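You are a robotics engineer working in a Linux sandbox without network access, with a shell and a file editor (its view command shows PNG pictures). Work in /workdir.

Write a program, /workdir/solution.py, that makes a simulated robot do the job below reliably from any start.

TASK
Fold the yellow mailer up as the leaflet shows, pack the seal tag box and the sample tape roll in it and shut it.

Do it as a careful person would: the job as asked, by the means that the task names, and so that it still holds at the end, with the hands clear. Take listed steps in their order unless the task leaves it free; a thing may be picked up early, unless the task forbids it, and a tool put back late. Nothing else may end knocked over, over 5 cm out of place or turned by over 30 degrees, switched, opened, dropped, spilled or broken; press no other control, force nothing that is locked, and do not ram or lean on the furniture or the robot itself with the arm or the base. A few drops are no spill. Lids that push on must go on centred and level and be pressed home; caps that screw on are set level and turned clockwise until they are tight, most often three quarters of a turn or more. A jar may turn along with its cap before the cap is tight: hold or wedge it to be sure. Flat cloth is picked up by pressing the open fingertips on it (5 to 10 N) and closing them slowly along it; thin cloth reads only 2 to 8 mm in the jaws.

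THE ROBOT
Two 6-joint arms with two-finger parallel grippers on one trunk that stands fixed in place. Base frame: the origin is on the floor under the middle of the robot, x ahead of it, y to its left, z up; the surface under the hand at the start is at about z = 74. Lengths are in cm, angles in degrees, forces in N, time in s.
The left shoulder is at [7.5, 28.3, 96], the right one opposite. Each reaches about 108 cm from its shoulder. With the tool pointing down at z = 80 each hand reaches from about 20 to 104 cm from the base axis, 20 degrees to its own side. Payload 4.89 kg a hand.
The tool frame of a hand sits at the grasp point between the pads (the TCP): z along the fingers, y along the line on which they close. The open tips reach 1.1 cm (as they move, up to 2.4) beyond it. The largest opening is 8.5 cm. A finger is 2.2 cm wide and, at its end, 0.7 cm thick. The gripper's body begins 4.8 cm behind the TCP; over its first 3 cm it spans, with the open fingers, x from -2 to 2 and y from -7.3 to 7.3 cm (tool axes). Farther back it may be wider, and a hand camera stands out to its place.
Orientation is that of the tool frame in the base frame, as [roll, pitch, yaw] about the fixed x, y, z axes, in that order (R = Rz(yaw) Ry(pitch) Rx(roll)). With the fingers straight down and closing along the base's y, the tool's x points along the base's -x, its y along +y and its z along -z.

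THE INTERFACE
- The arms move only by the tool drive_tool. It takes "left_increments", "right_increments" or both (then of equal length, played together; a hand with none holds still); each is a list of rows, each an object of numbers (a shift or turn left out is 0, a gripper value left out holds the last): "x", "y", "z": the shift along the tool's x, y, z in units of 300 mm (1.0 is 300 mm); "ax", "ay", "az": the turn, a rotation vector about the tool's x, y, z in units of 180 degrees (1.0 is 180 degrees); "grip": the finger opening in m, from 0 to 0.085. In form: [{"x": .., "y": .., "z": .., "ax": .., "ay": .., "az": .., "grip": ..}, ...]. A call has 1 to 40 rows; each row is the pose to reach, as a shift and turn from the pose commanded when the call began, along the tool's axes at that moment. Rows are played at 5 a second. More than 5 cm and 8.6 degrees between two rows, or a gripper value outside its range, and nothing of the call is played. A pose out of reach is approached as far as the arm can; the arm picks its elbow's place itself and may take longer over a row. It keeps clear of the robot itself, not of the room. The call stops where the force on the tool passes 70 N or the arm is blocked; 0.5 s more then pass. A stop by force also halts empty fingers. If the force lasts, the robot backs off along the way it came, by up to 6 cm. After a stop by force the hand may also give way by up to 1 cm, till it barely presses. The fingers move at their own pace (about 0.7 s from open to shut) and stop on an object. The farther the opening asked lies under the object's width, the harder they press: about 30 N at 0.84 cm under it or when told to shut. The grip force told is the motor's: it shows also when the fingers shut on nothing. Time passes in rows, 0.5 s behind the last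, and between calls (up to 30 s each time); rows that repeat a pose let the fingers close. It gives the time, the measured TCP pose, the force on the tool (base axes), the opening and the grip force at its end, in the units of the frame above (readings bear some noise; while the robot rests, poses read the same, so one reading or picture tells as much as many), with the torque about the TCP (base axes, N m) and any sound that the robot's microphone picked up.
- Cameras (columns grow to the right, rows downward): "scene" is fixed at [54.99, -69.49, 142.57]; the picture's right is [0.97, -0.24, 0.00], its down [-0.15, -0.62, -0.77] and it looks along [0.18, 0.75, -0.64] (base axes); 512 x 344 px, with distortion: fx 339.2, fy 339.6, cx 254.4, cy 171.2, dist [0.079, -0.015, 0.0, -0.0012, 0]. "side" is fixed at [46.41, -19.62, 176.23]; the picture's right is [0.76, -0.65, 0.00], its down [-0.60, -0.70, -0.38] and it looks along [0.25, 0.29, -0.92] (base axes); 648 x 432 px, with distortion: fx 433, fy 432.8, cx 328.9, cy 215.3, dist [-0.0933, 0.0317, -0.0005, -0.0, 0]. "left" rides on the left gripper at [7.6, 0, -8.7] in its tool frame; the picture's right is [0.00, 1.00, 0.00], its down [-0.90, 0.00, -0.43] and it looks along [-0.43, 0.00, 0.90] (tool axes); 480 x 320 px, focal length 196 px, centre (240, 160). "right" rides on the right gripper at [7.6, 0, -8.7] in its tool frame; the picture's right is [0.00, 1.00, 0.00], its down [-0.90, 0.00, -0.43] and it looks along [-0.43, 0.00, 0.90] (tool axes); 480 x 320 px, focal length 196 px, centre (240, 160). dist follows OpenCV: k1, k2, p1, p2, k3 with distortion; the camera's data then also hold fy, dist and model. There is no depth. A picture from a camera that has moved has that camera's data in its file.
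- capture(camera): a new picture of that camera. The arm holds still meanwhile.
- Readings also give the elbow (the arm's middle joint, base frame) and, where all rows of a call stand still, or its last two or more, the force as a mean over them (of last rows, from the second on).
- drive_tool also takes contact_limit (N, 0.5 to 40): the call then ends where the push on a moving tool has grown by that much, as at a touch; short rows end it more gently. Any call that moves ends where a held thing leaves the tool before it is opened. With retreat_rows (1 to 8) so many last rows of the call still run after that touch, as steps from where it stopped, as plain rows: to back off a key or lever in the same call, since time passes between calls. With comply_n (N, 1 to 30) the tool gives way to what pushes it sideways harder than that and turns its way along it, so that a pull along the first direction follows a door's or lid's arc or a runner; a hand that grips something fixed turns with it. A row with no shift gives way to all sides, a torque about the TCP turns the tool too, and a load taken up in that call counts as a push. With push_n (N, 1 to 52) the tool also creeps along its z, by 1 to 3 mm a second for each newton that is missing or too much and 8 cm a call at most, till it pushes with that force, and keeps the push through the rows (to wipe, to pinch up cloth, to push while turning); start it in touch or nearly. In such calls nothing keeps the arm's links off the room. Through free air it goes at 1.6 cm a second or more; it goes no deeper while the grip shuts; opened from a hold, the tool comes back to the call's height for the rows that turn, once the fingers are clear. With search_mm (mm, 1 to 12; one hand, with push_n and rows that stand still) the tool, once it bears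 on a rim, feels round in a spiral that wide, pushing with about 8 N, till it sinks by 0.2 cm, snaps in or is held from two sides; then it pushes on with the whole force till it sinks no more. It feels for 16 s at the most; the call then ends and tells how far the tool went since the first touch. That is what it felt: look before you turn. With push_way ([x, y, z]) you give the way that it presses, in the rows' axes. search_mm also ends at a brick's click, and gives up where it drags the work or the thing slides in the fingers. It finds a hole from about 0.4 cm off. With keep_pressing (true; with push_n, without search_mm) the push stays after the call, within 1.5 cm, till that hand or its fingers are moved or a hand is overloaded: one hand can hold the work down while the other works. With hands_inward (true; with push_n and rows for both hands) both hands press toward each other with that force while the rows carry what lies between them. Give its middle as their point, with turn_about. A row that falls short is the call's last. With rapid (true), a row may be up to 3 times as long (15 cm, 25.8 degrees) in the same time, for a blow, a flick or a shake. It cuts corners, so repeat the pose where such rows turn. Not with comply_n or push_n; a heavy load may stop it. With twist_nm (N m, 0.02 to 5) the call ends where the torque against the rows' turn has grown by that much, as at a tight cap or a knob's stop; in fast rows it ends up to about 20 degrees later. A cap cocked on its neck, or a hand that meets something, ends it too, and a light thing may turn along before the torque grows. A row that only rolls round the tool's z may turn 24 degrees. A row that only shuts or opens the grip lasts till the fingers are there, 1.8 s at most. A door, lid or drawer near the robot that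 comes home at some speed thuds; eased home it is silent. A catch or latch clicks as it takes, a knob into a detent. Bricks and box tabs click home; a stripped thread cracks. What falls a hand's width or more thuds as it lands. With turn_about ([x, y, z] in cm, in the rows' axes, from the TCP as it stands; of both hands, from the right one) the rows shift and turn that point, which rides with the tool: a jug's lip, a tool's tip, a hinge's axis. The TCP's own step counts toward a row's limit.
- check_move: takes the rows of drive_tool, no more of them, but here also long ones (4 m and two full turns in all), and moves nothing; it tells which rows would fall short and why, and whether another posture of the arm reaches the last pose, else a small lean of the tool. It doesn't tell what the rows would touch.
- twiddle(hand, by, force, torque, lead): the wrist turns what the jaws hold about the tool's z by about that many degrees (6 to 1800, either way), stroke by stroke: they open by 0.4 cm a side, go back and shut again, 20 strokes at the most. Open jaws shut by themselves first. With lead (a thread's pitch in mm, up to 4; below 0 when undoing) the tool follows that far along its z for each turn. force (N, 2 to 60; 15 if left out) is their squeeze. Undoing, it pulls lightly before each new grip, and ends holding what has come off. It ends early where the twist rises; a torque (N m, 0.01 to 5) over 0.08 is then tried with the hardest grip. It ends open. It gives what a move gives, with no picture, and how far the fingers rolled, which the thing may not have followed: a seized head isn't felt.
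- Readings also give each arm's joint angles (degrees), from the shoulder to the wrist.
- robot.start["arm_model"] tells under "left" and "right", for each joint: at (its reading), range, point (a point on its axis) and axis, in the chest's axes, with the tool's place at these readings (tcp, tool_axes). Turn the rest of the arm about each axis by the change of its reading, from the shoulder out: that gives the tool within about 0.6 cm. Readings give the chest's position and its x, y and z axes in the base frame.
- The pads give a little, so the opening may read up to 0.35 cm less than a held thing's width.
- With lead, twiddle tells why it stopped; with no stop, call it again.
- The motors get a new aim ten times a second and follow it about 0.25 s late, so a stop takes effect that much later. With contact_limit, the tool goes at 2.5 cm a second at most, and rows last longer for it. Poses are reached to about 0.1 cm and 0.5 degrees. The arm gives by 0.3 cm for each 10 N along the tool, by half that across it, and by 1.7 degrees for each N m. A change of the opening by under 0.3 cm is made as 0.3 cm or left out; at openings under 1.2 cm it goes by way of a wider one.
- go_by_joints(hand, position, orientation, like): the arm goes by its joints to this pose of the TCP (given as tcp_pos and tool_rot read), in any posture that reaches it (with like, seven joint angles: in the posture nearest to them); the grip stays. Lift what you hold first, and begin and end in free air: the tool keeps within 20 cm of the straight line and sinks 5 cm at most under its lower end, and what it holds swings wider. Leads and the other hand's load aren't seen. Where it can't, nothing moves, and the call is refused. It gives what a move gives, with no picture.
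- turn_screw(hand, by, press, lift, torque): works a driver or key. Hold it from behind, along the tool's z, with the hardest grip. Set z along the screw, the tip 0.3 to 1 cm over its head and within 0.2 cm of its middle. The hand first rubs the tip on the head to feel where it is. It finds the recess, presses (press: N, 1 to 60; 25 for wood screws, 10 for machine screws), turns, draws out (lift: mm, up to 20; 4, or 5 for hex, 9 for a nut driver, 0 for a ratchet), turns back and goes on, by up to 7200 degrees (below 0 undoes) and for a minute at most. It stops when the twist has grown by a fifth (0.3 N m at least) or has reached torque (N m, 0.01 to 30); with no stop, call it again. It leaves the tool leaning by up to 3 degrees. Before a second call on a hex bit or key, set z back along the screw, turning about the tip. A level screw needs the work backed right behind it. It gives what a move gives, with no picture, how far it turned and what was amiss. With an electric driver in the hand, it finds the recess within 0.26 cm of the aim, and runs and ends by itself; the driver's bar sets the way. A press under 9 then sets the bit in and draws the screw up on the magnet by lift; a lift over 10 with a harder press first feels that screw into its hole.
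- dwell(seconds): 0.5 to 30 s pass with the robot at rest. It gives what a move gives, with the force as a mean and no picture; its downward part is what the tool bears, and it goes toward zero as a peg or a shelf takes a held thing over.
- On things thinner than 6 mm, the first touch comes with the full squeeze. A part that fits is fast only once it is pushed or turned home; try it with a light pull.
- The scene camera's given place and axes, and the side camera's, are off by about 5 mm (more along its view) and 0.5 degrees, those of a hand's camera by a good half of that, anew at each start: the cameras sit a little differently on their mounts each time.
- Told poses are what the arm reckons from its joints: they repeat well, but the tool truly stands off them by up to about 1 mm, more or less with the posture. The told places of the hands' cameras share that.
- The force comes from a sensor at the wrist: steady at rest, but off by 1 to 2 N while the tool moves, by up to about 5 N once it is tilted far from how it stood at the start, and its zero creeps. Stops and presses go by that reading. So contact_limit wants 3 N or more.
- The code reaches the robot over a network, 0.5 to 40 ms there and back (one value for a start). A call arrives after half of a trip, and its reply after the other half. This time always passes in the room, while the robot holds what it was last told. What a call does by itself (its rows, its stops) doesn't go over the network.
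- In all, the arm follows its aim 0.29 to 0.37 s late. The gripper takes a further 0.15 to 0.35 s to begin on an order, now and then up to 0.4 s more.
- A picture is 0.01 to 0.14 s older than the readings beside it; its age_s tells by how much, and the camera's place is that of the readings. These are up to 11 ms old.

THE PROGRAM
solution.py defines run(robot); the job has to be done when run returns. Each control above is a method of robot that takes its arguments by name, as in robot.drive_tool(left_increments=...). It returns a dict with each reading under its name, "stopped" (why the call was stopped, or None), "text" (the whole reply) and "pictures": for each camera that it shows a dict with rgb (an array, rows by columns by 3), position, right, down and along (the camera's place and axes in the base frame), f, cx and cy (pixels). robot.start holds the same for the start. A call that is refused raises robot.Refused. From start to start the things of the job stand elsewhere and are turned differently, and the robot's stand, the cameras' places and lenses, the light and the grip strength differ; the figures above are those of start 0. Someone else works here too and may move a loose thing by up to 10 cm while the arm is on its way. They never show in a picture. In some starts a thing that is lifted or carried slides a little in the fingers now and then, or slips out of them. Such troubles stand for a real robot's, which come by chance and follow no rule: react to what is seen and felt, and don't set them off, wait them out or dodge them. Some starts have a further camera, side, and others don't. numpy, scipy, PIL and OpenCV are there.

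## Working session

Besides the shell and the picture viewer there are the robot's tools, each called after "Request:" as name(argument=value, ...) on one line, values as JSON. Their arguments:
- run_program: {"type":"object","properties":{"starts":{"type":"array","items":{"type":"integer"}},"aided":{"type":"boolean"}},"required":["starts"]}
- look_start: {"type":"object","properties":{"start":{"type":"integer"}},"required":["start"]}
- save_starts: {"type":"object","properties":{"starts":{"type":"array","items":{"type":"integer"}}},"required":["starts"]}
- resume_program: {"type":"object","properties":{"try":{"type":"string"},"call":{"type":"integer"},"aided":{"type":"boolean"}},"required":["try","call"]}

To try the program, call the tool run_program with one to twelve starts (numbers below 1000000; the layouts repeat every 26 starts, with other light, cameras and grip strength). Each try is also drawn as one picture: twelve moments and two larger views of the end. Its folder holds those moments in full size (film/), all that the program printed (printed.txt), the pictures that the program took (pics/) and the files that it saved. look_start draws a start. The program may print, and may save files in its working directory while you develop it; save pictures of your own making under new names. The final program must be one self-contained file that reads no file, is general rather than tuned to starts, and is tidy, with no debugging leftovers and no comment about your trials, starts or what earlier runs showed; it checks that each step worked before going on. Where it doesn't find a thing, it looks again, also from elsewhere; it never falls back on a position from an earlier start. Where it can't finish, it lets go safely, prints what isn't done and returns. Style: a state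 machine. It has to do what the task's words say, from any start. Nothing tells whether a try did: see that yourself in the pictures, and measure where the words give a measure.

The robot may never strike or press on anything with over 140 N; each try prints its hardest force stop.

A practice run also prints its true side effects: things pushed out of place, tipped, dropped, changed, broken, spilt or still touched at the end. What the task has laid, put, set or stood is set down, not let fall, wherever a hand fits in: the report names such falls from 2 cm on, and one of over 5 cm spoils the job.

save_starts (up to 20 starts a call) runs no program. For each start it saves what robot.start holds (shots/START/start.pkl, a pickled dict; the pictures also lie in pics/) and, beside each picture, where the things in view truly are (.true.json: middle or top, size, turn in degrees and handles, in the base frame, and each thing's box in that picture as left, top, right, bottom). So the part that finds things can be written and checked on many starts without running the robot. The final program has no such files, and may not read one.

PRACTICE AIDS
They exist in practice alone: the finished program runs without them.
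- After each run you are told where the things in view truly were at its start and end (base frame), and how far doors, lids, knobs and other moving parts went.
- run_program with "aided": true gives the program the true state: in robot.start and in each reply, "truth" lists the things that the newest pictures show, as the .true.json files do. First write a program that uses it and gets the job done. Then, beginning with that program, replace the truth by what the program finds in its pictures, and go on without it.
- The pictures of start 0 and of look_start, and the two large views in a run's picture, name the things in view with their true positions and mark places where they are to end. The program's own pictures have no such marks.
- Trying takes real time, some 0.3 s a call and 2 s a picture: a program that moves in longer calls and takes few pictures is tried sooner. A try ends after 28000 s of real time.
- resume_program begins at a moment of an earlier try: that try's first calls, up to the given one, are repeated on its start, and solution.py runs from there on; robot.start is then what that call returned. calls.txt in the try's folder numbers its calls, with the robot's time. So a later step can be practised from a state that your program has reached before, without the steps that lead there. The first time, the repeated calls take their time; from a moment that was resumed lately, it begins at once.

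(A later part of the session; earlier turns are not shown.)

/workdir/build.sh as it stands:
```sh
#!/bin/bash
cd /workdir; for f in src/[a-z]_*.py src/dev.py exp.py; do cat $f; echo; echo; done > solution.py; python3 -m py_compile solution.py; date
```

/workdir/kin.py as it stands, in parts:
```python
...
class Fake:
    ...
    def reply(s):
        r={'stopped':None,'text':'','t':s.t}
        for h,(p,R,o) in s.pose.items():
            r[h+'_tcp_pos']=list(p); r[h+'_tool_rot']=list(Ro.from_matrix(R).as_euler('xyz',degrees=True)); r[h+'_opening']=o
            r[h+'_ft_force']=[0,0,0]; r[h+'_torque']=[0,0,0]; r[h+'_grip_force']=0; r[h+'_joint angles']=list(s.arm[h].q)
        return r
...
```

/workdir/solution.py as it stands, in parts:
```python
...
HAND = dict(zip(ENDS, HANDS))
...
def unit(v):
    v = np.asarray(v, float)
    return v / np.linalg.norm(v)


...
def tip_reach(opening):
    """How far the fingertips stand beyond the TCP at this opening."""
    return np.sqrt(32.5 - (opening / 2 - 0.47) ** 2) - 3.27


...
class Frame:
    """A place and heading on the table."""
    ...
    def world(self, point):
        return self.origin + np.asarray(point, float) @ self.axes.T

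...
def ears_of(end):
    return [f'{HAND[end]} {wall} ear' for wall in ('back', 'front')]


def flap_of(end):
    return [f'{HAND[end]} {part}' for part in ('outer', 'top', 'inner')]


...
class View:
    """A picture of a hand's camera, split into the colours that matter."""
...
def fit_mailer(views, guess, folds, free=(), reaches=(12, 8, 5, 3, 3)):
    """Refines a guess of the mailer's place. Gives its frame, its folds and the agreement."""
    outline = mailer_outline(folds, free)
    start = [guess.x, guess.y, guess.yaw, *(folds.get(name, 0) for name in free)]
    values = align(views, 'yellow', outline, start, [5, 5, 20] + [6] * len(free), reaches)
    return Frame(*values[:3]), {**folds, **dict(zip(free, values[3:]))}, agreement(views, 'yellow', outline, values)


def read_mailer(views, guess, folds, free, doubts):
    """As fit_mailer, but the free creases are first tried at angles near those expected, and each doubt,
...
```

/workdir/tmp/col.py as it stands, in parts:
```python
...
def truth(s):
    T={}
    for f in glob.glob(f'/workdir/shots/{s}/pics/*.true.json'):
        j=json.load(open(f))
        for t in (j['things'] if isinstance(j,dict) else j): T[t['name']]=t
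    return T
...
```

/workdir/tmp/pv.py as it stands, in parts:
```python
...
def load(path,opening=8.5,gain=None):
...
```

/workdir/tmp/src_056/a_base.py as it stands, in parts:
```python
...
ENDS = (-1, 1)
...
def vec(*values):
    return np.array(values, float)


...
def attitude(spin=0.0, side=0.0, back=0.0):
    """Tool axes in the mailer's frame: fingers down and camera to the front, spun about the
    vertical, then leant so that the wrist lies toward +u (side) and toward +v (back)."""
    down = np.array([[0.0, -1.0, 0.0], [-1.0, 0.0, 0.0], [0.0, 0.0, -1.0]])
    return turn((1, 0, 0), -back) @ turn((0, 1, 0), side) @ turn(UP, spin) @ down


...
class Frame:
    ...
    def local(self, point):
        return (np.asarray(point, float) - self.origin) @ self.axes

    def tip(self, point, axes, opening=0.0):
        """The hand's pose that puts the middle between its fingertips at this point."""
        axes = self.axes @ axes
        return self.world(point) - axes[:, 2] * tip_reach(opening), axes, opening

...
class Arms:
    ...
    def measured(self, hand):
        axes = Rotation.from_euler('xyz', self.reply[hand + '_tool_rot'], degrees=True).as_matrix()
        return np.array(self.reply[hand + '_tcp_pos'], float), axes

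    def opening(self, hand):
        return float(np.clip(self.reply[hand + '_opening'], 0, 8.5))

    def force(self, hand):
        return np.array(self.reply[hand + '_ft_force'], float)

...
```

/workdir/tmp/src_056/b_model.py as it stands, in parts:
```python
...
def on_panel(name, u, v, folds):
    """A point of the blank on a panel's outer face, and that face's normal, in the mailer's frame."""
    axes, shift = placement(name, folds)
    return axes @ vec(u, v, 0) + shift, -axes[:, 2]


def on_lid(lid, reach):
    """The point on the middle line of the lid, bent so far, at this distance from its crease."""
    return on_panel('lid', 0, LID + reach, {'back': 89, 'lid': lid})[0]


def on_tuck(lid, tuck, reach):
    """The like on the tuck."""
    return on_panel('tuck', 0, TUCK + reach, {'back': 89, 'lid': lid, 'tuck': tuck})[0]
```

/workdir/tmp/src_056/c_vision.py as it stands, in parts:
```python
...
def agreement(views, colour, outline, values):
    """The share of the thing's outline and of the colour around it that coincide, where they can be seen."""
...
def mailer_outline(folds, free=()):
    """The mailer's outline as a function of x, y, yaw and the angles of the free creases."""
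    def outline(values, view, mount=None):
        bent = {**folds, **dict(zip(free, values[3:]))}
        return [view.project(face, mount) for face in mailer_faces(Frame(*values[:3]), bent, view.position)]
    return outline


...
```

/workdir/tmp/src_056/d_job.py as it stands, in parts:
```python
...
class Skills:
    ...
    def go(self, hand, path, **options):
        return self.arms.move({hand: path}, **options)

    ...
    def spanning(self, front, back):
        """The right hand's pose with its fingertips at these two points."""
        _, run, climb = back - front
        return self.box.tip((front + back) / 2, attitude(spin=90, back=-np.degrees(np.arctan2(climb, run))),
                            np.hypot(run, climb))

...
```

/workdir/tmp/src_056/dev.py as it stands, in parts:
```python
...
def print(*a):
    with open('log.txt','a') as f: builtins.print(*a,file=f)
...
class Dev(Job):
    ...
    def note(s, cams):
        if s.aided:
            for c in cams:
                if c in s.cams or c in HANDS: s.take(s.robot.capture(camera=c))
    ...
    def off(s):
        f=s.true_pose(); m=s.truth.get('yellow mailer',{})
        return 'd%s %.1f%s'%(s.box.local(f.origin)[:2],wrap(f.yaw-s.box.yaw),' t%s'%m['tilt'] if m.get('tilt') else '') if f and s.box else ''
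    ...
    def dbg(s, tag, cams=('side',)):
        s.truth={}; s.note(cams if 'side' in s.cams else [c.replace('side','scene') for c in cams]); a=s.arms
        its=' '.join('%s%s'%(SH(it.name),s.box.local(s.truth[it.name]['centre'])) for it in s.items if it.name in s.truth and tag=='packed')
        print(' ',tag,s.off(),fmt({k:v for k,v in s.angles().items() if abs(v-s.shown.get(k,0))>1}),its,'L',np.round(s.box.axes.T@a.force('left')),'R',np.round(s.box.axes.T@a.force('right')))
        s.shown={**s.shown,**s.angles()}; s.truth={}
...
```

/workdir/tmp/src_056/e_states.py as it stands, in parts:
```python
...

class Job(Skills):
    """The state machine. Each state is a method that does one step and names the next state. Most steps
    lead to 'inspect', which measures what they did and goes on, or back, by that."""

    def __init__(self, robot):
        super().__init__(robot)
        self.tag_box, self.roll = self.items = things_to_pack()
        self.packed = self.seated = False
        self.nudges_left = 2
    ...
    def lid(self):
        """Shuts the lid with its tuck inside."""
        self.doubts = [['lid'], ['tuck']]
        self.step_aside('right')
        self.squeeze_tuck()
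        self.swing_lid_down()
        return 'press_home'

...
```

```bash
cd /workdir; cat tmp/pv.py; cat tmp/pat.py; python3 tmp/pat.py '056_*' | cut -c1-1500 | rev | cut -c1-330 | rev
```

```text
import sys,json,numpy as np,cv2
sys.path.insert(0,'/workdir')
import solution as S
def load(path,opening=8.5,gain=None):
    j=json.load(open(path.replace('.png','.json')))
    rgb=cv2.imread(path)[:,:,::-1].copy()
    if gain is not None: rgb=np.clip(rgb*np.array(gain),0,255).round().astype(np.uint8)
    j['rgb']=rgb
    hand='left' if 'left' in path.split('/')[-1] else 'right'
    r,d,a=(np.array(j[k]) for k in('right','down','along'))
    x=-0.9*d-0.43*a; x/=np.linalg.norm(x); z=np.cross(x,r)
    axes=np.c_[x,r,z]; pos=np.array(j['position'])-axes@np.array([7.6,0,-8.7])
    return S.View(hand,j,np.zeros(6),{hand:(pos,axes,opening)}),rgb
if __name__=='__main__':
    v,rgb=load('runs/050_start132/pics/006_left.png',7.4)
    it=S.things_to_pack()[0]
    print([(p.round(1)) for _,p in it.sightings([v])], list(v.patches('teal',1.7)))
    print(it.find([v]),it.score)
    m=np.zeros_like(rgb); m[v.colour['cool']]=(90,90,90); m[v.colour['teal']]=(0,255,255); m[v.colour['yellow']]=(255,255,0); m[v.colour['brown']&~v.colour['cool']]=(120,60,0)
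    cv2.imwrite('tmp/a.png',cv2.resize(np.hstack([rgb,m])[:,:,::-1],None,fx=1.5,fy=1.5))
import sys,glob
for d in sorted(sum((glob.glob('/workdir/runs/'+a) for a in sys.argv[1:]),[])):
    seq=[l.split()[3] for l in open(d+'/calls.txt') if len(l.split())>3]
    out=[];n=0
    for s in seq:
        if s=='capture':
            if n: out.append(' %d '%n); n=0
            out.append('c')
        else: n+=1
    print(d.split('/')[-1],''.join(out),n)
bash: rev: command not found
```

```bash
cd /workdir; ls runs/056_start301/pics | grep png | tail -22 | tr '\n' ' '; cat > tmp/mis.py <<'E'
import sys; sys.path.insert(0,'/workdir/tmp'); sys.path.insert(0,'/workdir')
import numpy as np, cv2, json
import pv, solution as S
def views(run,a):
    out=[];ims=[]
    for n,h in ((a,'left'),(a+1,'right')):
        v,rgb=pv.load('/workdir/runs/%s/pics/%03d_%s.png'%(run,n,h),0.0); out.append(v); ims.append(rgb)
    return out,ims
if __name__=='__main__':
    rows=[]
    for a in map(int,sys.argv[2:]):
        vs,ims=views(sys.argv[1],a); rows.append(np.hstack(ims))
    cv2.imwrite('/workdir/tmp/a.png',np.vstack(rows)[:,:,::-1])
E
python3 tmp/mis.py 056_start301 303 318 329 2>&1 | tail -3
```

```text
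226_right.png 229_left.png 239_left.png 240_right.png 248_left.png 249_right.png 252_right.png 262_left.png 263_right.png 275_left.png 276_right.png 287_left.png 288_right.png 302_left.png 303_right.png 318_left.png 319_right.png 329_left.png 330_right.png 340_right.png 356_left.png 357_right.png     j=json.load(open(path.replace('.png','.json')))
                ~~~~^^^^^^^^^^^^^^^^^^^^^^^^^^^^^^
FileNotFoundError: [Errno 2] No such file or directory: '/workdir/runs/056_start301/pics/303_left.json'
```

```bash
cd /workdir; python3 tmp/mis.py 056_start301 302 318 329 2>&1 | tail -3
```

```text
(no output)
```

View /workdir/tmp/a.png

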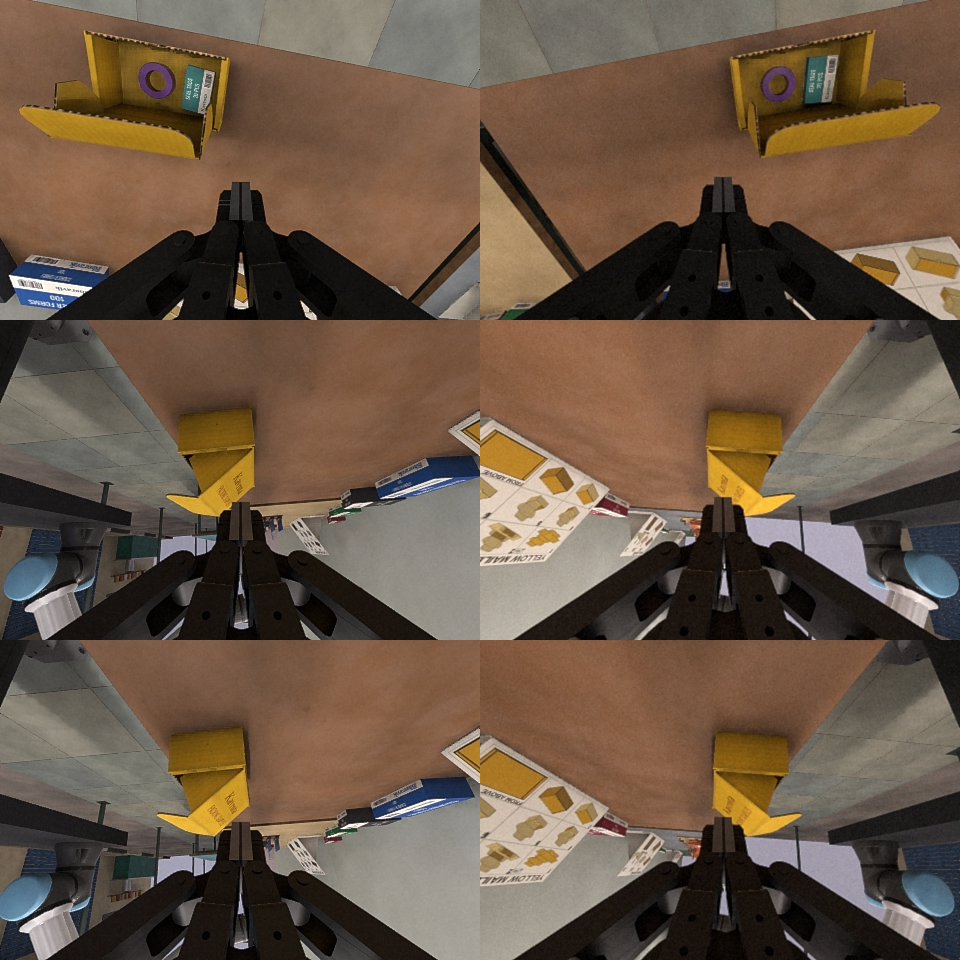

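```bash
cd /workdir; cat > tmp/mis2.py <<'E'
import sys; sys.path.insert(0,'/workdir/tmp'); sys.path.insert(0,'/workdir')
import numpy as np, cv2, json
import solution as S
from mis import views
F={'back':89,'front':90,'lid':0,'tuck':56}
for e in (-1,1):
    F.update(dict.fromkeys(S.ears_of(e)+S.flap_of(e),90)); F[S.HAND[e]+' wing']=88
def guess_from(vs,side):
    # the hands stand symmetrically about the mailer's frame
    import pv
    ps=[]
    for v in vs:
        r,d,a=v.axes; x=-0.9*d-0.43*a; x/=np.linalg.norm(x); z=np.cross(x,r)
        ps.append(v.position-np.c_[x,r,z]@np.array([7.6,0,-8.7])+z*S.tip_reach(0))
    u=S.unit(ps[1]-ps[0]); yaw=np.degrees(np.arctan2(u[1],u[0])); m=(ps[0]+ps[1])/2
    f=S.Frame(*m[:2],yaw)
    return S.Frame(*f.world((0,-4 if side else -3,0))[:2],yaw)
def show(t,r): print(t,'(%.2f %.2f %.1f)'%(r[0].x,r[0].y,r[0].yaw),'lid %.0f tuck %.0f'%(r[1]['lid'],r[1]['tuck']),'%.3f'%r[2])
if __name__=='__main__':
  for run,ns in (('056_start301',(302,318,329,356)),('056_start303',(277,292,319,345,356))):
    for k,n in enumerate(ns):
        try: vs,ims=views(run,n)
        except Exception as e: print(e); continue
        g=guess_from(vs,k>0); f=dict(F)
        if k: f.update(lid=90,tuck=90)
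        print(run,n,'guess (%.2f %.2f %.1f)'%(g.x,g.y,g.yaw))
        show('  first',S.fit_mailer(vs,g,f))
        show('  read ',S.read_mailer(vs,g,f,['lid','tuck'],[['lid'],['tuck']] if k else [['tuck']]))
E
python3 tmp/mis2.py
```

```text
056_start301 302 guess (66.43 0.21 -89.7)
  first (66.49 0.31 -89.8) lid 0 tuck 56 0.940
  read  (66.47 0.29 -89.6) lid -0 tuck 52 0.952
056_start301 318 guess (66.65 0.01 -89.9)
  first (67.37 0.02 -90.1) lid 90 tuck 90 0.859
  read  (67.38 0.00 -90.1) lid 55 tuck 46 0.958
056_start301 329 guess (67.50 0.03 -89.3)
  first (67.12 0.28 -88.9) lid 90 tuck 90 0.835
  read  (67.11 0.26 -88.9) lid 55 tuck 48 0.966
056_start301 356 guess (67.71 0.44 -86.1)
  first (67.91 0.38 -86.4) lid 90 tuck 90 0.963
  read  (67.93 0.38 -86.5) lid 89 tuck 90 0.965
056_start303 277 guess (66.67 0.72 -90.1)
  first (66.73 0.83 -90.8) lid 0 tuck 56 0.914
  read  (66.75 0.80 -91.0) lid -2 tuck 58 0.918
056_start303 292 guess (66.74 0.70 -90.1)
  first (67.81 0.98 -90.6) lid 90 tuck 90 0.865
  read  (67.79 1.00 -90.7) lid 55 tuck 41 0.944
056_start303 319 guess (68.34 0.74 -89.1)
  first (69.24 0.96 -89.8) lid 90 tuck 90 0.871
  read  (69.22 1.00 -89.8) lid 53 tuck 52 0.940
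056_start303 345 guess (69.77 0.90 -88.3)
  first (70.01 1.11 -88.3) lid 90 tuck 90 0.953
  read  (70.02 1.10 -88.4) lid 96 tuck 90 0.955
[Errno 2] No such file or directory: '/workdir/runs/056_start303/pics/356_left.json'
```

```bash
cd /workdir; cat > tmp/mis.py <<'E'
import sys; sys.path.insert(0,'/workdir/tmp'); sys.path.insert(0,'/workdir')
import numpy as np, cv2, json
import solution as S
def raw(path):
    j=json.load(open(path.replace('.png','.json'))); j['rgb']=cv2.imread(path)[:,:,::-1].copy()
    r,d,a=(np.array(j[k]) for k in('right','down','along'))
    x=-0.9*d-0.43*a; x/=np.linalg.norm(x); z=np.cross(x,r)
    axes=np.c_[x,r,z]; pos=np.array(j['position'])-axes@np.array([7.6,0,-8.7])
    return j,(pos,axes,0.0)
def views(run,a):
    R={h:raw('/workdir/runs/%s/pics/%03d_%s.png'%(run,n,h)) for n,h in ((a,'left'),(a+1,'right'))}
    aim={h:R[h][1] for h in R}
    return [S.View(h,R[h][0],np.zeros(6),aim) for h in R],[R[h][0]['rgb'] for h in R]
if __name__=='__main__':
    rows=[]
    for a in map(int,sys.argv[2:]):
        vs,ims=views(sys.argv[1],a)
        ims=[np.where(v.known[...,None],im,im//2+np.array([100,0,100],np.uint8)) for v,im in zip(vs,ims)]
        rows.append(np.hstack(ims))
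    cv2.imwrite('/workdir/tmp/a.png',np.vstack(rows)[:,:,::-1])
E
python3 tmp/mis.py 056_start301 318 329; python3 tmp/mis2.py
```

```text
056_start301 302 guess (66.43 0.21 -89.7)
  first (66.49 0.31 -89.8) lid 0 tuck 56 0.940
  read  (66.47 0.29 -89.6) lid -0 tuck 52 0.952
056_start301 318 guess (66.65 0.01 -89.9)
  first (67.37 0.02 -90.1) lid 90 tuck 90 0.859
  read  (67.38 0.00 -90.1) lid 55 tuck 46 0.958
056_start301 329 guess (67.50 0.03 -89.3)
  first (67.12 0.28 -88.9) lid 90 tuck 90 0.835
  read  (67.11 0.26 -88.9) lid 55 tuck 48 0.966
056_start301 356 guess (67.71 0.44 -86.1)
  first (67.91 0.38 -86.4) lid 90 tuck 90 0.963
  read  (67.93 0.38 -86.5) lid 89 tuck 90 0.965
056_start303 277 guess (66.67 0.72 -90.1)
  first (66.73 0.83 -90.8) lid 0 tuck 56 0.914
  read  (66.75 0.80 -91.0) lid -2 tuck 58 0.918
056_start303 292 guess (66.74 0.70 -90.1)
  first (67.81 0.98 -90.6) lid 90 tuck 90 0.865
  read  (67.79 1.00 -90.7) lid 55 tuck 41 0.944
056_start303 319 guess (68.34 0.74 -89.1)
  first (69.24 0.96 -89.8) lid 90 tuck 90 0.871
  read  (69.22 1.00 -89.8) lid 53 tuck 52 0.940
056_start303 345 guess (69.77 0.90 -88.3)
  first (70.01 1.11 -88.3) lid 90 tuck 90 0.953
  read  (70.02 1.10 -88.4) lid 96 tuck 90 0.955
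[Errno 2] No such file or directory: '/workdir/runs/056_start303/pics/356_left.json'
```

View /workdir/tmp/a.png

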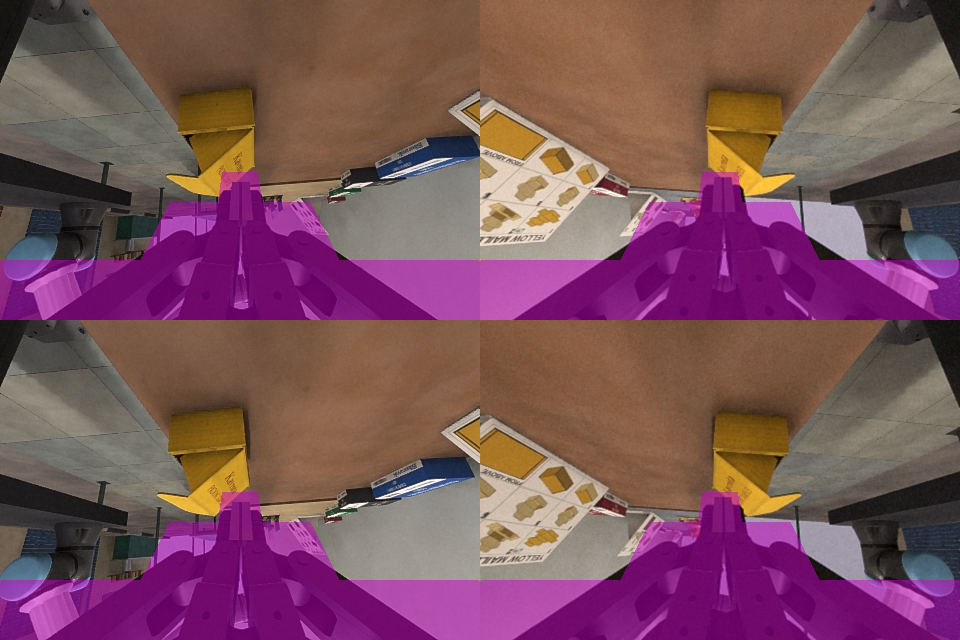

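```bash
cd /workdir; cat > tmp/mis3.py <<'E'
from mis2 import *
for run,n in (('056_start301',318),('056_start301',329),('056_start303',292),('056_start303',319),('056_start301',356)):
    vs,ims=views(run,n); g=guess_from(vs,True); f=dict(F,lid=90,tuck=90)
    fr=S.fit_mailer(vs,g,f)[0]
    for tk in (90,50):
        print(run,n,tk,' '.join('%d:%.3f'%(a,S.agreement(vs,'yellow',S.mailer_outline(dict(f,lid=a,tuck=tk)),(fr.x,fr.y,fr.yaw))) for a in range(40,106,5)))
E
cd tmp; python3 mis3.py; cd ..; tail -75 runs/056_start301/calls.txt | cut -c1-110 | head -50
```

```text
056_start301 318 90 40:0.874 45:0.876 50:0.879 55:0.879 60:0.869 65:0.858 70:0.853 75:0.848 80:0.847 85:0.852 90:0.859 95:0.858 100:0.859 105:0.859
056_start301 318 50 40:0.843 45:0.875 50:0.932 55:0.945 60:0.889 65:0.850 70:0.827 75:0.816 80:0.810 85:0.821 90:0.845 95:0.856 100:0.858 105:0.859
056_start301 329 90 40:0.878 45:0.880 50:0.885 55:0.884 60:0.870 65:0.856 70:0.846 75:0.839 80:0.833 85:0.832 90:0.835 95:0.834 100:0.834 105:0.834
056_start301 329 50 40:0.841 45:0.868 50:0.920 55:0.954 60:0.896 65:0.854 70:0.829 75:0.818 80:0.811 85:0.816 90:0.832 95:0.833 100:0.833 105:0.834
056_start303 292 90 40:0.880 45:0.880 50:0.882 55:0.884 60:0.872 65:0.863 70:0.857 75:0.857 80:0.856 85:0.859 90:0.865 95:0.865 100:0.865 105:0.865
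056_start303 292 50 40:0.850 45:0.882 50:0.937 55:0.939 60:0.885 65:0.849 70:0.828 75:0.819 80:0.815 85:0.824 90:0.849 95:0.863 100:0.864 105:0.866
056_start303 319 90 40:0.878 45:0.879 50:0.887 55:0.884 60:0.874 65:0.864 70:0.861 75:0.861 80:0.865 85:0.868 90:0.871 95:0.871 100:0.871 105:0.871
056_start303 319 50 40:0.853 45:0.882 50:0.937 55:0.935 60:0.885 65:0.851 70:0.832 75:0.825 80:0.824 85:0.840 90:0.862 95:0.868 100:0.870 105:0.871
056_start301 356 90 40:0.881 45:0.883 50:0.872 55:0.866 60:0.864 65:0.862 70:0.876 75:0.895 80:0.917 85:0.941 90:0.963 95:0.962 100:0.962 105:0.962
056_start301 356 50 40:0.836 45:0.815 50:0.810 55:0.809 60:0.814 65:0.822 70:0.837 75:0.855 80:0.879 85:0.910 90:0.948 95:0.960 100:0.961 105:0.962
235 587.8 s drive_tool
236 589.6 s drive_tool
237 593.0 s drive_tool
238 598.9 s drive_tool
239 601.7 s drive_tool
240 603.4 s drive_tool
241 605.2 s drive_tool
242 607.5 s drive_tool
243 609.6 s drive_tool
244 609.6 s capture
245 609.6 s capture
246 613.0 s drive_tool
247 615.7 s drive_tool
248 617.5 s drive_tool
249 621.2 s drive_tool
250 623.0 s drive_tool
251 628.1 s drive_tool
252 630.6 s drive_tool
253 633.7 s drive_tool
254 635.0 s drive_tool
255 636.8 s drive_tool
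256 639.1 s drive_tool
257 643.9 s drive_tool
258 643.9 s capture
259 644.0 s capture
260 646.4 s drive_tool
261 651.8 s drive_tool
262 658.3 s drive_tool
263 663.2 s drive_tool
264 665.4 s drive_tool
265 667.9 s drive_tool
266 670.3 s drive_tool
267 671.2 s drive_tool
268 672.9 s drive_tool
269 674.9 s drive_tool
270 676.6 s drive_tool
271 681.3 s drive_tool
272 681.3 s capture
273 681.3 s capture
274 686.5 s drive_tool
275 689.4 s drive_tool
276 691.5 s drive_tool
277 693.4 s drive_tool
278 696.4 s drive_tool
279 700.3 s drive_tool
280 702.4 s drive_tool
281 704.2 s drive_tool
282 708.9 s drive_tool
283 708.9 s capture
284 708.9 s capture
```

```bash
cd /workdir; python3 - <<'E'
import re
p='src/e_states.py'; s=open(p).read()
print(s.count("self.doubts = [['lid'], ['tuck']]"))
s=s.replace("self.doubts = [['lid'], ['tuck']]","self.doubts = LID_DOUBTS")
s=s.replace("""class Job(Skills):""","""LID_DOUBTS = [['lid', 'tuck'], ['lid'], ['tuck']]       # a lid that springs open takes its tuck along


class Job(Skills):""",1)
open(p,'w').write(s)
E
cat > exp.py <<'E'
def _first(s):
    s.box=Frame(66.74,0.70,-90.1); s.edge=Frame(58.6,0,-90); s.packed=True
    s.folds={'back':89,'front':90,'lid':-2,'tuck':58}
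    for e in ENDS:
        s.folds.update(dict.fromkeys(ears_of(e)+flap_of(e),90)); s.folds[HAND[e]+' wing']=88
    return 'lid'
Dev.first_state=_first
def _aside(s,working):
    end = 1 if working == 'left' else -1
    s.go(HAND[end], s.box.tip((end*24,-3,9),attitude(spin=90*end,side=60*end)) if end<0 else s.box.tip((end * 26, 0, 24), attitude()))
Dev.step_aside=_aside
_dbg=Dev.dbg
def _dbg2(s,tag,cams=('side',)):
    s.shown={}
    _dbg(s,tag,('side','left'))
Dev.dbg=_dbg2
_lid=Job.lid
def _lid2(s):
    s.dbg('before'); _lid(s); return 'done'
Dev.lid=_lid2
E
./build.sh; cat lg lgs; sed -n 228,250p runs/056_start303/calls.txt
```

```text
4
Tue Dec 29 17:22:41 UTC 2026
#!/bin/bash
grep -v -e 'stops so far' -e 'joints allow' -e 'out of reach, appr' runs/$1/log.txt | sed -e 's/ L \[/ L[/; s/\. / /g; s/\.\]/]/g; s/  */ /g; s/stopped in //; s/; the commanded pose is now the measured one//; s/(the readings.*//' | cut -c1-${2:-150}
#!/usr/bin/env python3
import sys,re,glob
for pat in sys.argv[1:]:
  for d in sorted(glob.glob('/workdir/runs/'+pat)):
    out=[]
    for l in open(d+'/log.txt'):
        l=l.strip()
        if l.startswith('=='):
            w=l.split()
            if w[1]!='survey': out.append(w[1]+(w[2] if w[2] in('1','-1') else ''))
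        elif l.startswith('*'):
            m=re.match(r'\*(\d+) \w+ (0\.\d+)',l)
            if m and float(m.group(2))<.9: out.append('[look%s %s]'%m.groups())
        elif l.startswith('STOP'):
            if 'as much as was asked' not in l: out.append('[STOP %s]'%re.sub(r'stopped in |; the comm.*','',l[5:])[:70])
        elif l.startswith('#'):
            if 'click' not in l and 'stops so far' not in l and 'joints allow' not in l: out.append('[%s]'%re.sub(r'out of reach, approached as far as the arm can: ','',l[2:])[:130])
        elif re.match(r'\w+: |Not done|The ',l): out.append('<%s>'%l[:90])
    print(d.split('/')[-1],' '.join(out)); print()
228 572.8 s drive_tool
229 574.8 s drive_tool
230 576.3 s drive_tool
231 578.1 s drive_tool
232 580.4 s drive_tool
233 585.2 s drive_tool
234 585.2 s capture
235 585.2 s capture
236 587.7 s drive_tool
237 593.0 s drive_tool
238 598.9 s drive_tool
239 603.1 s drive_tool
240 605.3 s drive_tool
241 607.8 s drive_tool
242 610.2 s drive_tool
243 611.0 s drive_tool
244 612.7 s drive_tool
245 614.5 s drive_tool
246 616.1 s drive_tool
247 620.8 s drive_tool
248 620.8 s capture
249 620.8 s capture
250 625.2 s drive_tool
```

Request:
resume_program(try="056_start303", call=235, aided=true)

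```text
start 303: the program ran to its end; ended at 615 s after 18 calls; force stops 0; side effects: none; picture: runs/057_start303/film.png
truly, at the start (base frame, cm): yellow mailer middle [73.3, 2.7, 74.1], turned -93.0 degrees; seal tag box middle [83.5, 32.9, 74.8], turned -37.0 degrees; yellow mailer inside top [73.7, 2.7, 74.3], turned -93.0 degrees; sample tape roll middle [74.7, -29.5, 74.9], turned -14.0 degrees; yellow mailer left front ear middle [65.8, 14.3, 74.1], turned to -0.0 degrees (shut 90.0, open 0.0); yellow mailer left inner wall middle [74.2, 21.7, 74.1], turned to -0.0 degrees (shut 90.0, open 0.0); yellow mailer left wall top middle [74.0, 18.4, 74.1], turned to -0.0 degrees (shut 90.0, open 0.0); yellow mailer right front ear middle [64.7, -8.2, 74.1], turned to -0.0 degrees (shut 90.0, open 0.0); yellow mailer left outer wall middle [73.9, 15.1, 74.1], turned to -0.0 degrees (shut 90.0, open 0.0); yellow mailer right inner wall middle [72.4, -16.4, 74.1], turned to -0.0 degrees (shut 90.0, open 0.0); yellow mailer right wall top middle [72.6, -13.1, 74.1], turned to -0.0 degrees (shut 90.0, open 0.0); yellow mailer right outer wall middle [72.7, -9.7, 74.1], turned to -0.0 degrees (shut 90.0, open 0.0); yellow mailer front wall middle [65.1, 3.1, 74.1], turned to 0.0 degrees (shut 90.0, open 0.0); yellow mailer left back ear middle [81.9, 13.5, 74.1], turned to 0.0 degrees (shut 90.0, open 0.0); yellow mailer right back ear middle [80.8, -8.9, 74.1], turned to 0.0 degrees (shut 90.0, open 0.0)
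truly, at the end (base frame, cm): yellow mailer lid middle [66.8, 0.8, 80.0], turned to 91.5 degrees (shut 90.0, open 0.0); yellow mailer front wall middle [61.5, 0.8, 77.2], turned to 89.2 degrees (shut 90.0, open 0.0); yellow mailer tuck flap middle [61.9, 0.8, 77.1], turned to 88.1 degrees (shut 90.0, open 0.0); yellow mailer right wall top middle [66.7, -8.3, 80.3], turned to 90.0 degrees (shut 90.0, open 0.0); yellow mailer left wall top middle [66.8, 9.8, 80.2], turned to 91.3 degrees (shut 90.0, open 0.0); yellow mailer right lid wing middle [66.8, -7.5, 77.8], turned to 89.0 degrees (shut 90.0, open 0.0); yellow mailer back wall middle [71.8, 0.7, 77.2], turned to 91.2 degrees (shut 90.0, open 0.0); yellow mailer right inner wall middle [66.7, -7.9, 77.3], turned to 89.4 degrees (shut 90.0, open 0.0); yellow mailer left inner wall middle [66.8, 9.4, 77.3], turned to 88.0 degrees (shut 90.0, open 0.0); yellow mailer right outer wall middle [66.7, -8.6, 77.2], turned to 89.5 degrees (shut 90.0, open 0.0); yellow mailer left outer wall middle [66.8, 10.1, 77.2], turned to 89.5 degrees (shut 90.0, open 0.0)
truly, parts that move: yellow mailer left front ear turns from 90 (shut) to 0 (open) degrees: -0 at the start, -0 to 155.4 on the way, 89.4 at the end; yellow mailer left inner wall turns from 90 (shut) to 0 (open) degrees: -0 at the start, -0 to 110.1 on the way, 88 at the end; yellow mailer left wall top turns from 90 (shut) to 0 (open) degrees: -0 at the start, -0.2 to 98.1 on the way, 91.3 at the end; yellow mailer right front ear turns from 90 (shut) to 0 (open) degrees: -0 at the start, -0 to 154.6 on the way, 89.4 at the end; yellow mailer left outer wall turns from 90 (shut) to 0 (open) degrees: -0 at the start, -0 to 90.4 on the way, 89.5 at the end; yellow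 mailer right inner wall turns from 90 (shut) to 0 (open) degrees: -0 at the start, -0 to 110.7 on the way, 89.4 at the end; yellow mailer right wall top turns from 90 (shut) to 0 (open) degrees: -0 at the start, -0 to 93.7 on the way, 90 at the end; yellow mailer right outer wall turns from 90 (shut) to 0 (open) degrees: -0 at the start, -0 to 90.4 on the way, 89.5 at the end
```

```bash
cd /workdir; ./lg 057_start303 260; ls runs/057_start303/pics | grep png | tr '\n' ' '; cat runs/057_start303/calls.txt | tail -20
```

```text
== lid t=585 c=0
 before d[ 0 -0.01] 0.4 lbe=89 liw=88 llw=89 low=90 lwt=91 rbe=89 riw=89 rlw=89 row=90 rwt=90 tf=54 L[ 0 -0 -1] R [-0 -0 -1]
 lid 42 d[-0.02 -0 ] 0.3 bw=91 fw=90 lid=35 liw=88 llw=89 low=90 lwt=91 riw=89 rlw=89 row=90 rwt=90 tf=112 L[ 2 -0 -1] R [-1 -1 6]
 STOP row 8 (right hand): the held thing left the tool; the commanded pose is now the measured 
 lid 74 d[-0 0.33] 0.1 bw=91 fw=90 lfe=89 lid=71 liw=88 llw=89 lwt=91 rfe=89 riw=89 rlw=89 rwt=90 tf=104 L[ 2 -0 -1] R [-1 0 4]
 lid 78 d[-0.07 -0.01] -0.5 bw=91 fw=90 lfe=89 lid=75 liw=88 llw=89 lwt=91 rfe=89 riw=89 rlw=89 rwt=90 tf=101 L[ 2 -1 -1] R [-0 0 1]
 down d[-0.07 -0.01] -0.5 bw=91 fw=89 lfe=89 lid=92 liw=88 llw=89 lwt=91 rfe=89 riw=89 rlw=89 rwt=90 tf=88 L[ 2 -1 -1] R [ 1 -1 4]
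The mailer is folded, packed and shut.
279_right.png 280_side.png 281_left.png 286_side.png 287_left.png 290_side.png 291_left.png 293_side.png 294_left.png 296_side.png 297_left.png 234 585.2 s capture
235 585.2 s capture
236 585.2 s capture
237 585.3 s capture
238 589.9 s drive_tool
239 595.2 s drive_tool
240 601.0 s drive_tool
241 601.0 s capture
242 601.1 s capture
243 604.3 s drive_tool
244 607.3 s drive_tool
245 607.3 s capture
246 607.3 s capture
247 609.6 s drive_tool
248 609.6 s capture
249 609.6 s capture
250 612.0 s drive_tool
251 612.0 s capture
252 612.1 s capture
253 614.5 s drive_tool
```

```bash
cd /workdir; python3 - <<'E'
import cv2,numpy as np,glob
fs=sorted(glob.glob('runs/057_start303/pics/*_left.png'))
fs=[f for f in fs if int(f.split('/')[-1][:3])>284]
ims=[cv2.resize(cv2.imread(f)[20:240,130:350],None,fx=2.2,fy=2.2) for f in fs]
cv2.imwrite('tmp/a.png',np.vstack([np.hstack(ims[:2]),np.hstack(ims[2:4])]))
E
```

```text
(no output)
```

View /workdir/tmp/a.png

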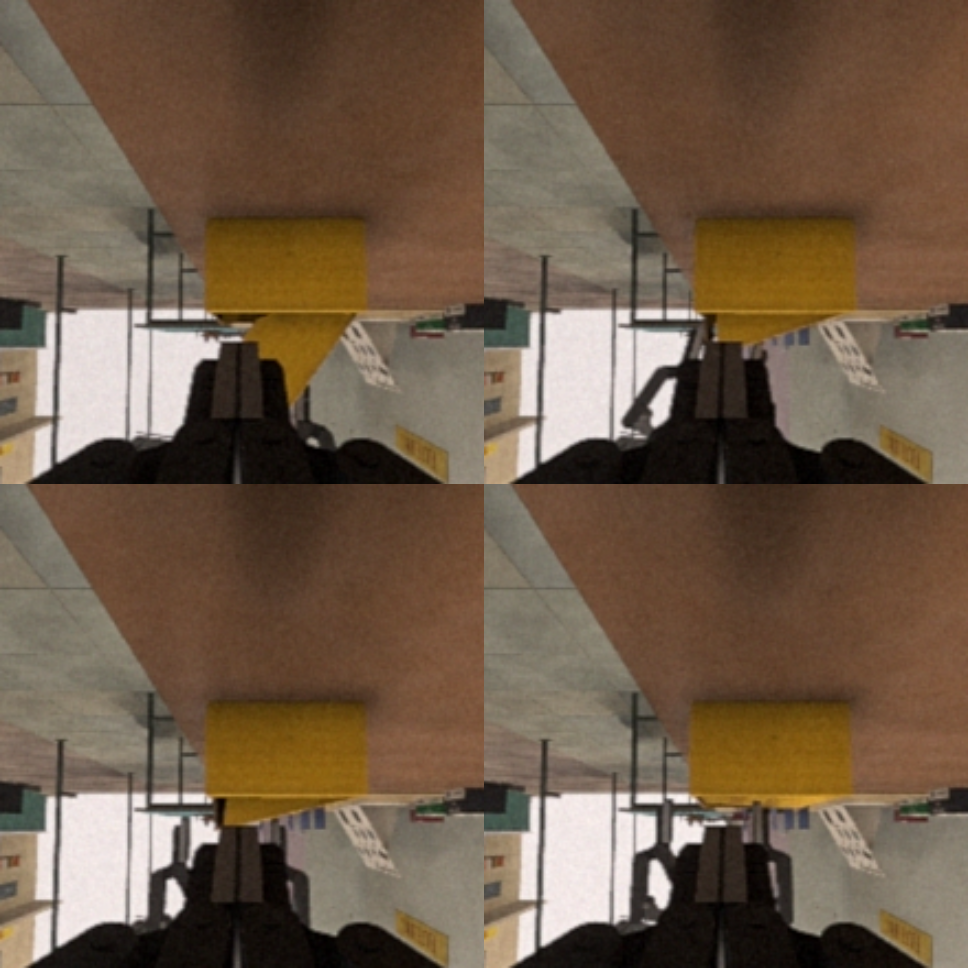

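```bash
cd /workdir; cat > exp.py <<'E'
DV=0.0
def _first(s):
    s.box=Frame(66.74+DV,0.70,-90.1); s.edge=Frame(58.6,0,-90); s.packed=True
    s.folds={'back':89,'front':90,'lid':-2,'tuck':58}
    for e in ENDS:
        s.folds.update(dict.fromkeys(ears_of(e)+flap_of(e),90)); s.folds[HAND[e]+' wing']=88
    return 'lid'
Dev.first_state=_first
def geo(s,tag):
    s.truth={}; s.note(('side',)); a=s.arms
    g=lambda n:s.truth.get('yellow mailer '+n,{}).get('now',np.nan)
    f={'back':g('back wall'),'lid':g('lid'),'tuck':g('tuck flap')}
    if np.isnan(f['back']): f['back']=91
    tip=on_panel('tuck',0,26.75,f)[0]
    p,ax=a.measured('right'); o=a.opening('right'); mid=p+ax[:,2]*tip_reach(o)
    fs=sorted([s.box.local(mid+k*o/2*ax[:,1])[1:] for k in(-1,1)],key=lambda q:q[0])
    print(' ',tag,'bw %.1f lid %.1f tuck %.1f fw %.1f'%(f['back'],f['lid'],f['tuck'],g('front wall')),'tip',tip[1:],'open %.2f/%.2f'%(o,a.aim['right'][2]),'F',fs[0],'B',fs[1],'g %.0f'%a.reply['right_grip_force'],np.round(s.box.axes.T@a.force('right')),s.off())
def _swing(self):
    def guiding(lid, tuck, reach):
        return self.spanning(on_tuck(lid, tuck, reach), on_lid(lid, 5.8))
    def bearing(lid):
        return self.spanning(on_lid(lid, 5.8) - vec(0, 7, 0), on_lid(lid, 5.8))
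    geo(self,'42')
    for st in (50, 114, 3.1),(53.5,115,3.0), (57, 116, 2.9),(60,116,2.8), (63, 116, 2.7), (69, 113, 2.45), (75, 109, 2.2):
        self.go('right', guiding(*st), step=0.3, swing=3, hold=1); geo(self,st)
Dev.swing_lid_down=_swing
_lid=Job.lid
def _lid2(s):
    _lid(s); return 'done'
Dev.lid=_lid2
E
./build.sh
```

```text
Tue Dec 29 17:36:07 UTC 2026
```

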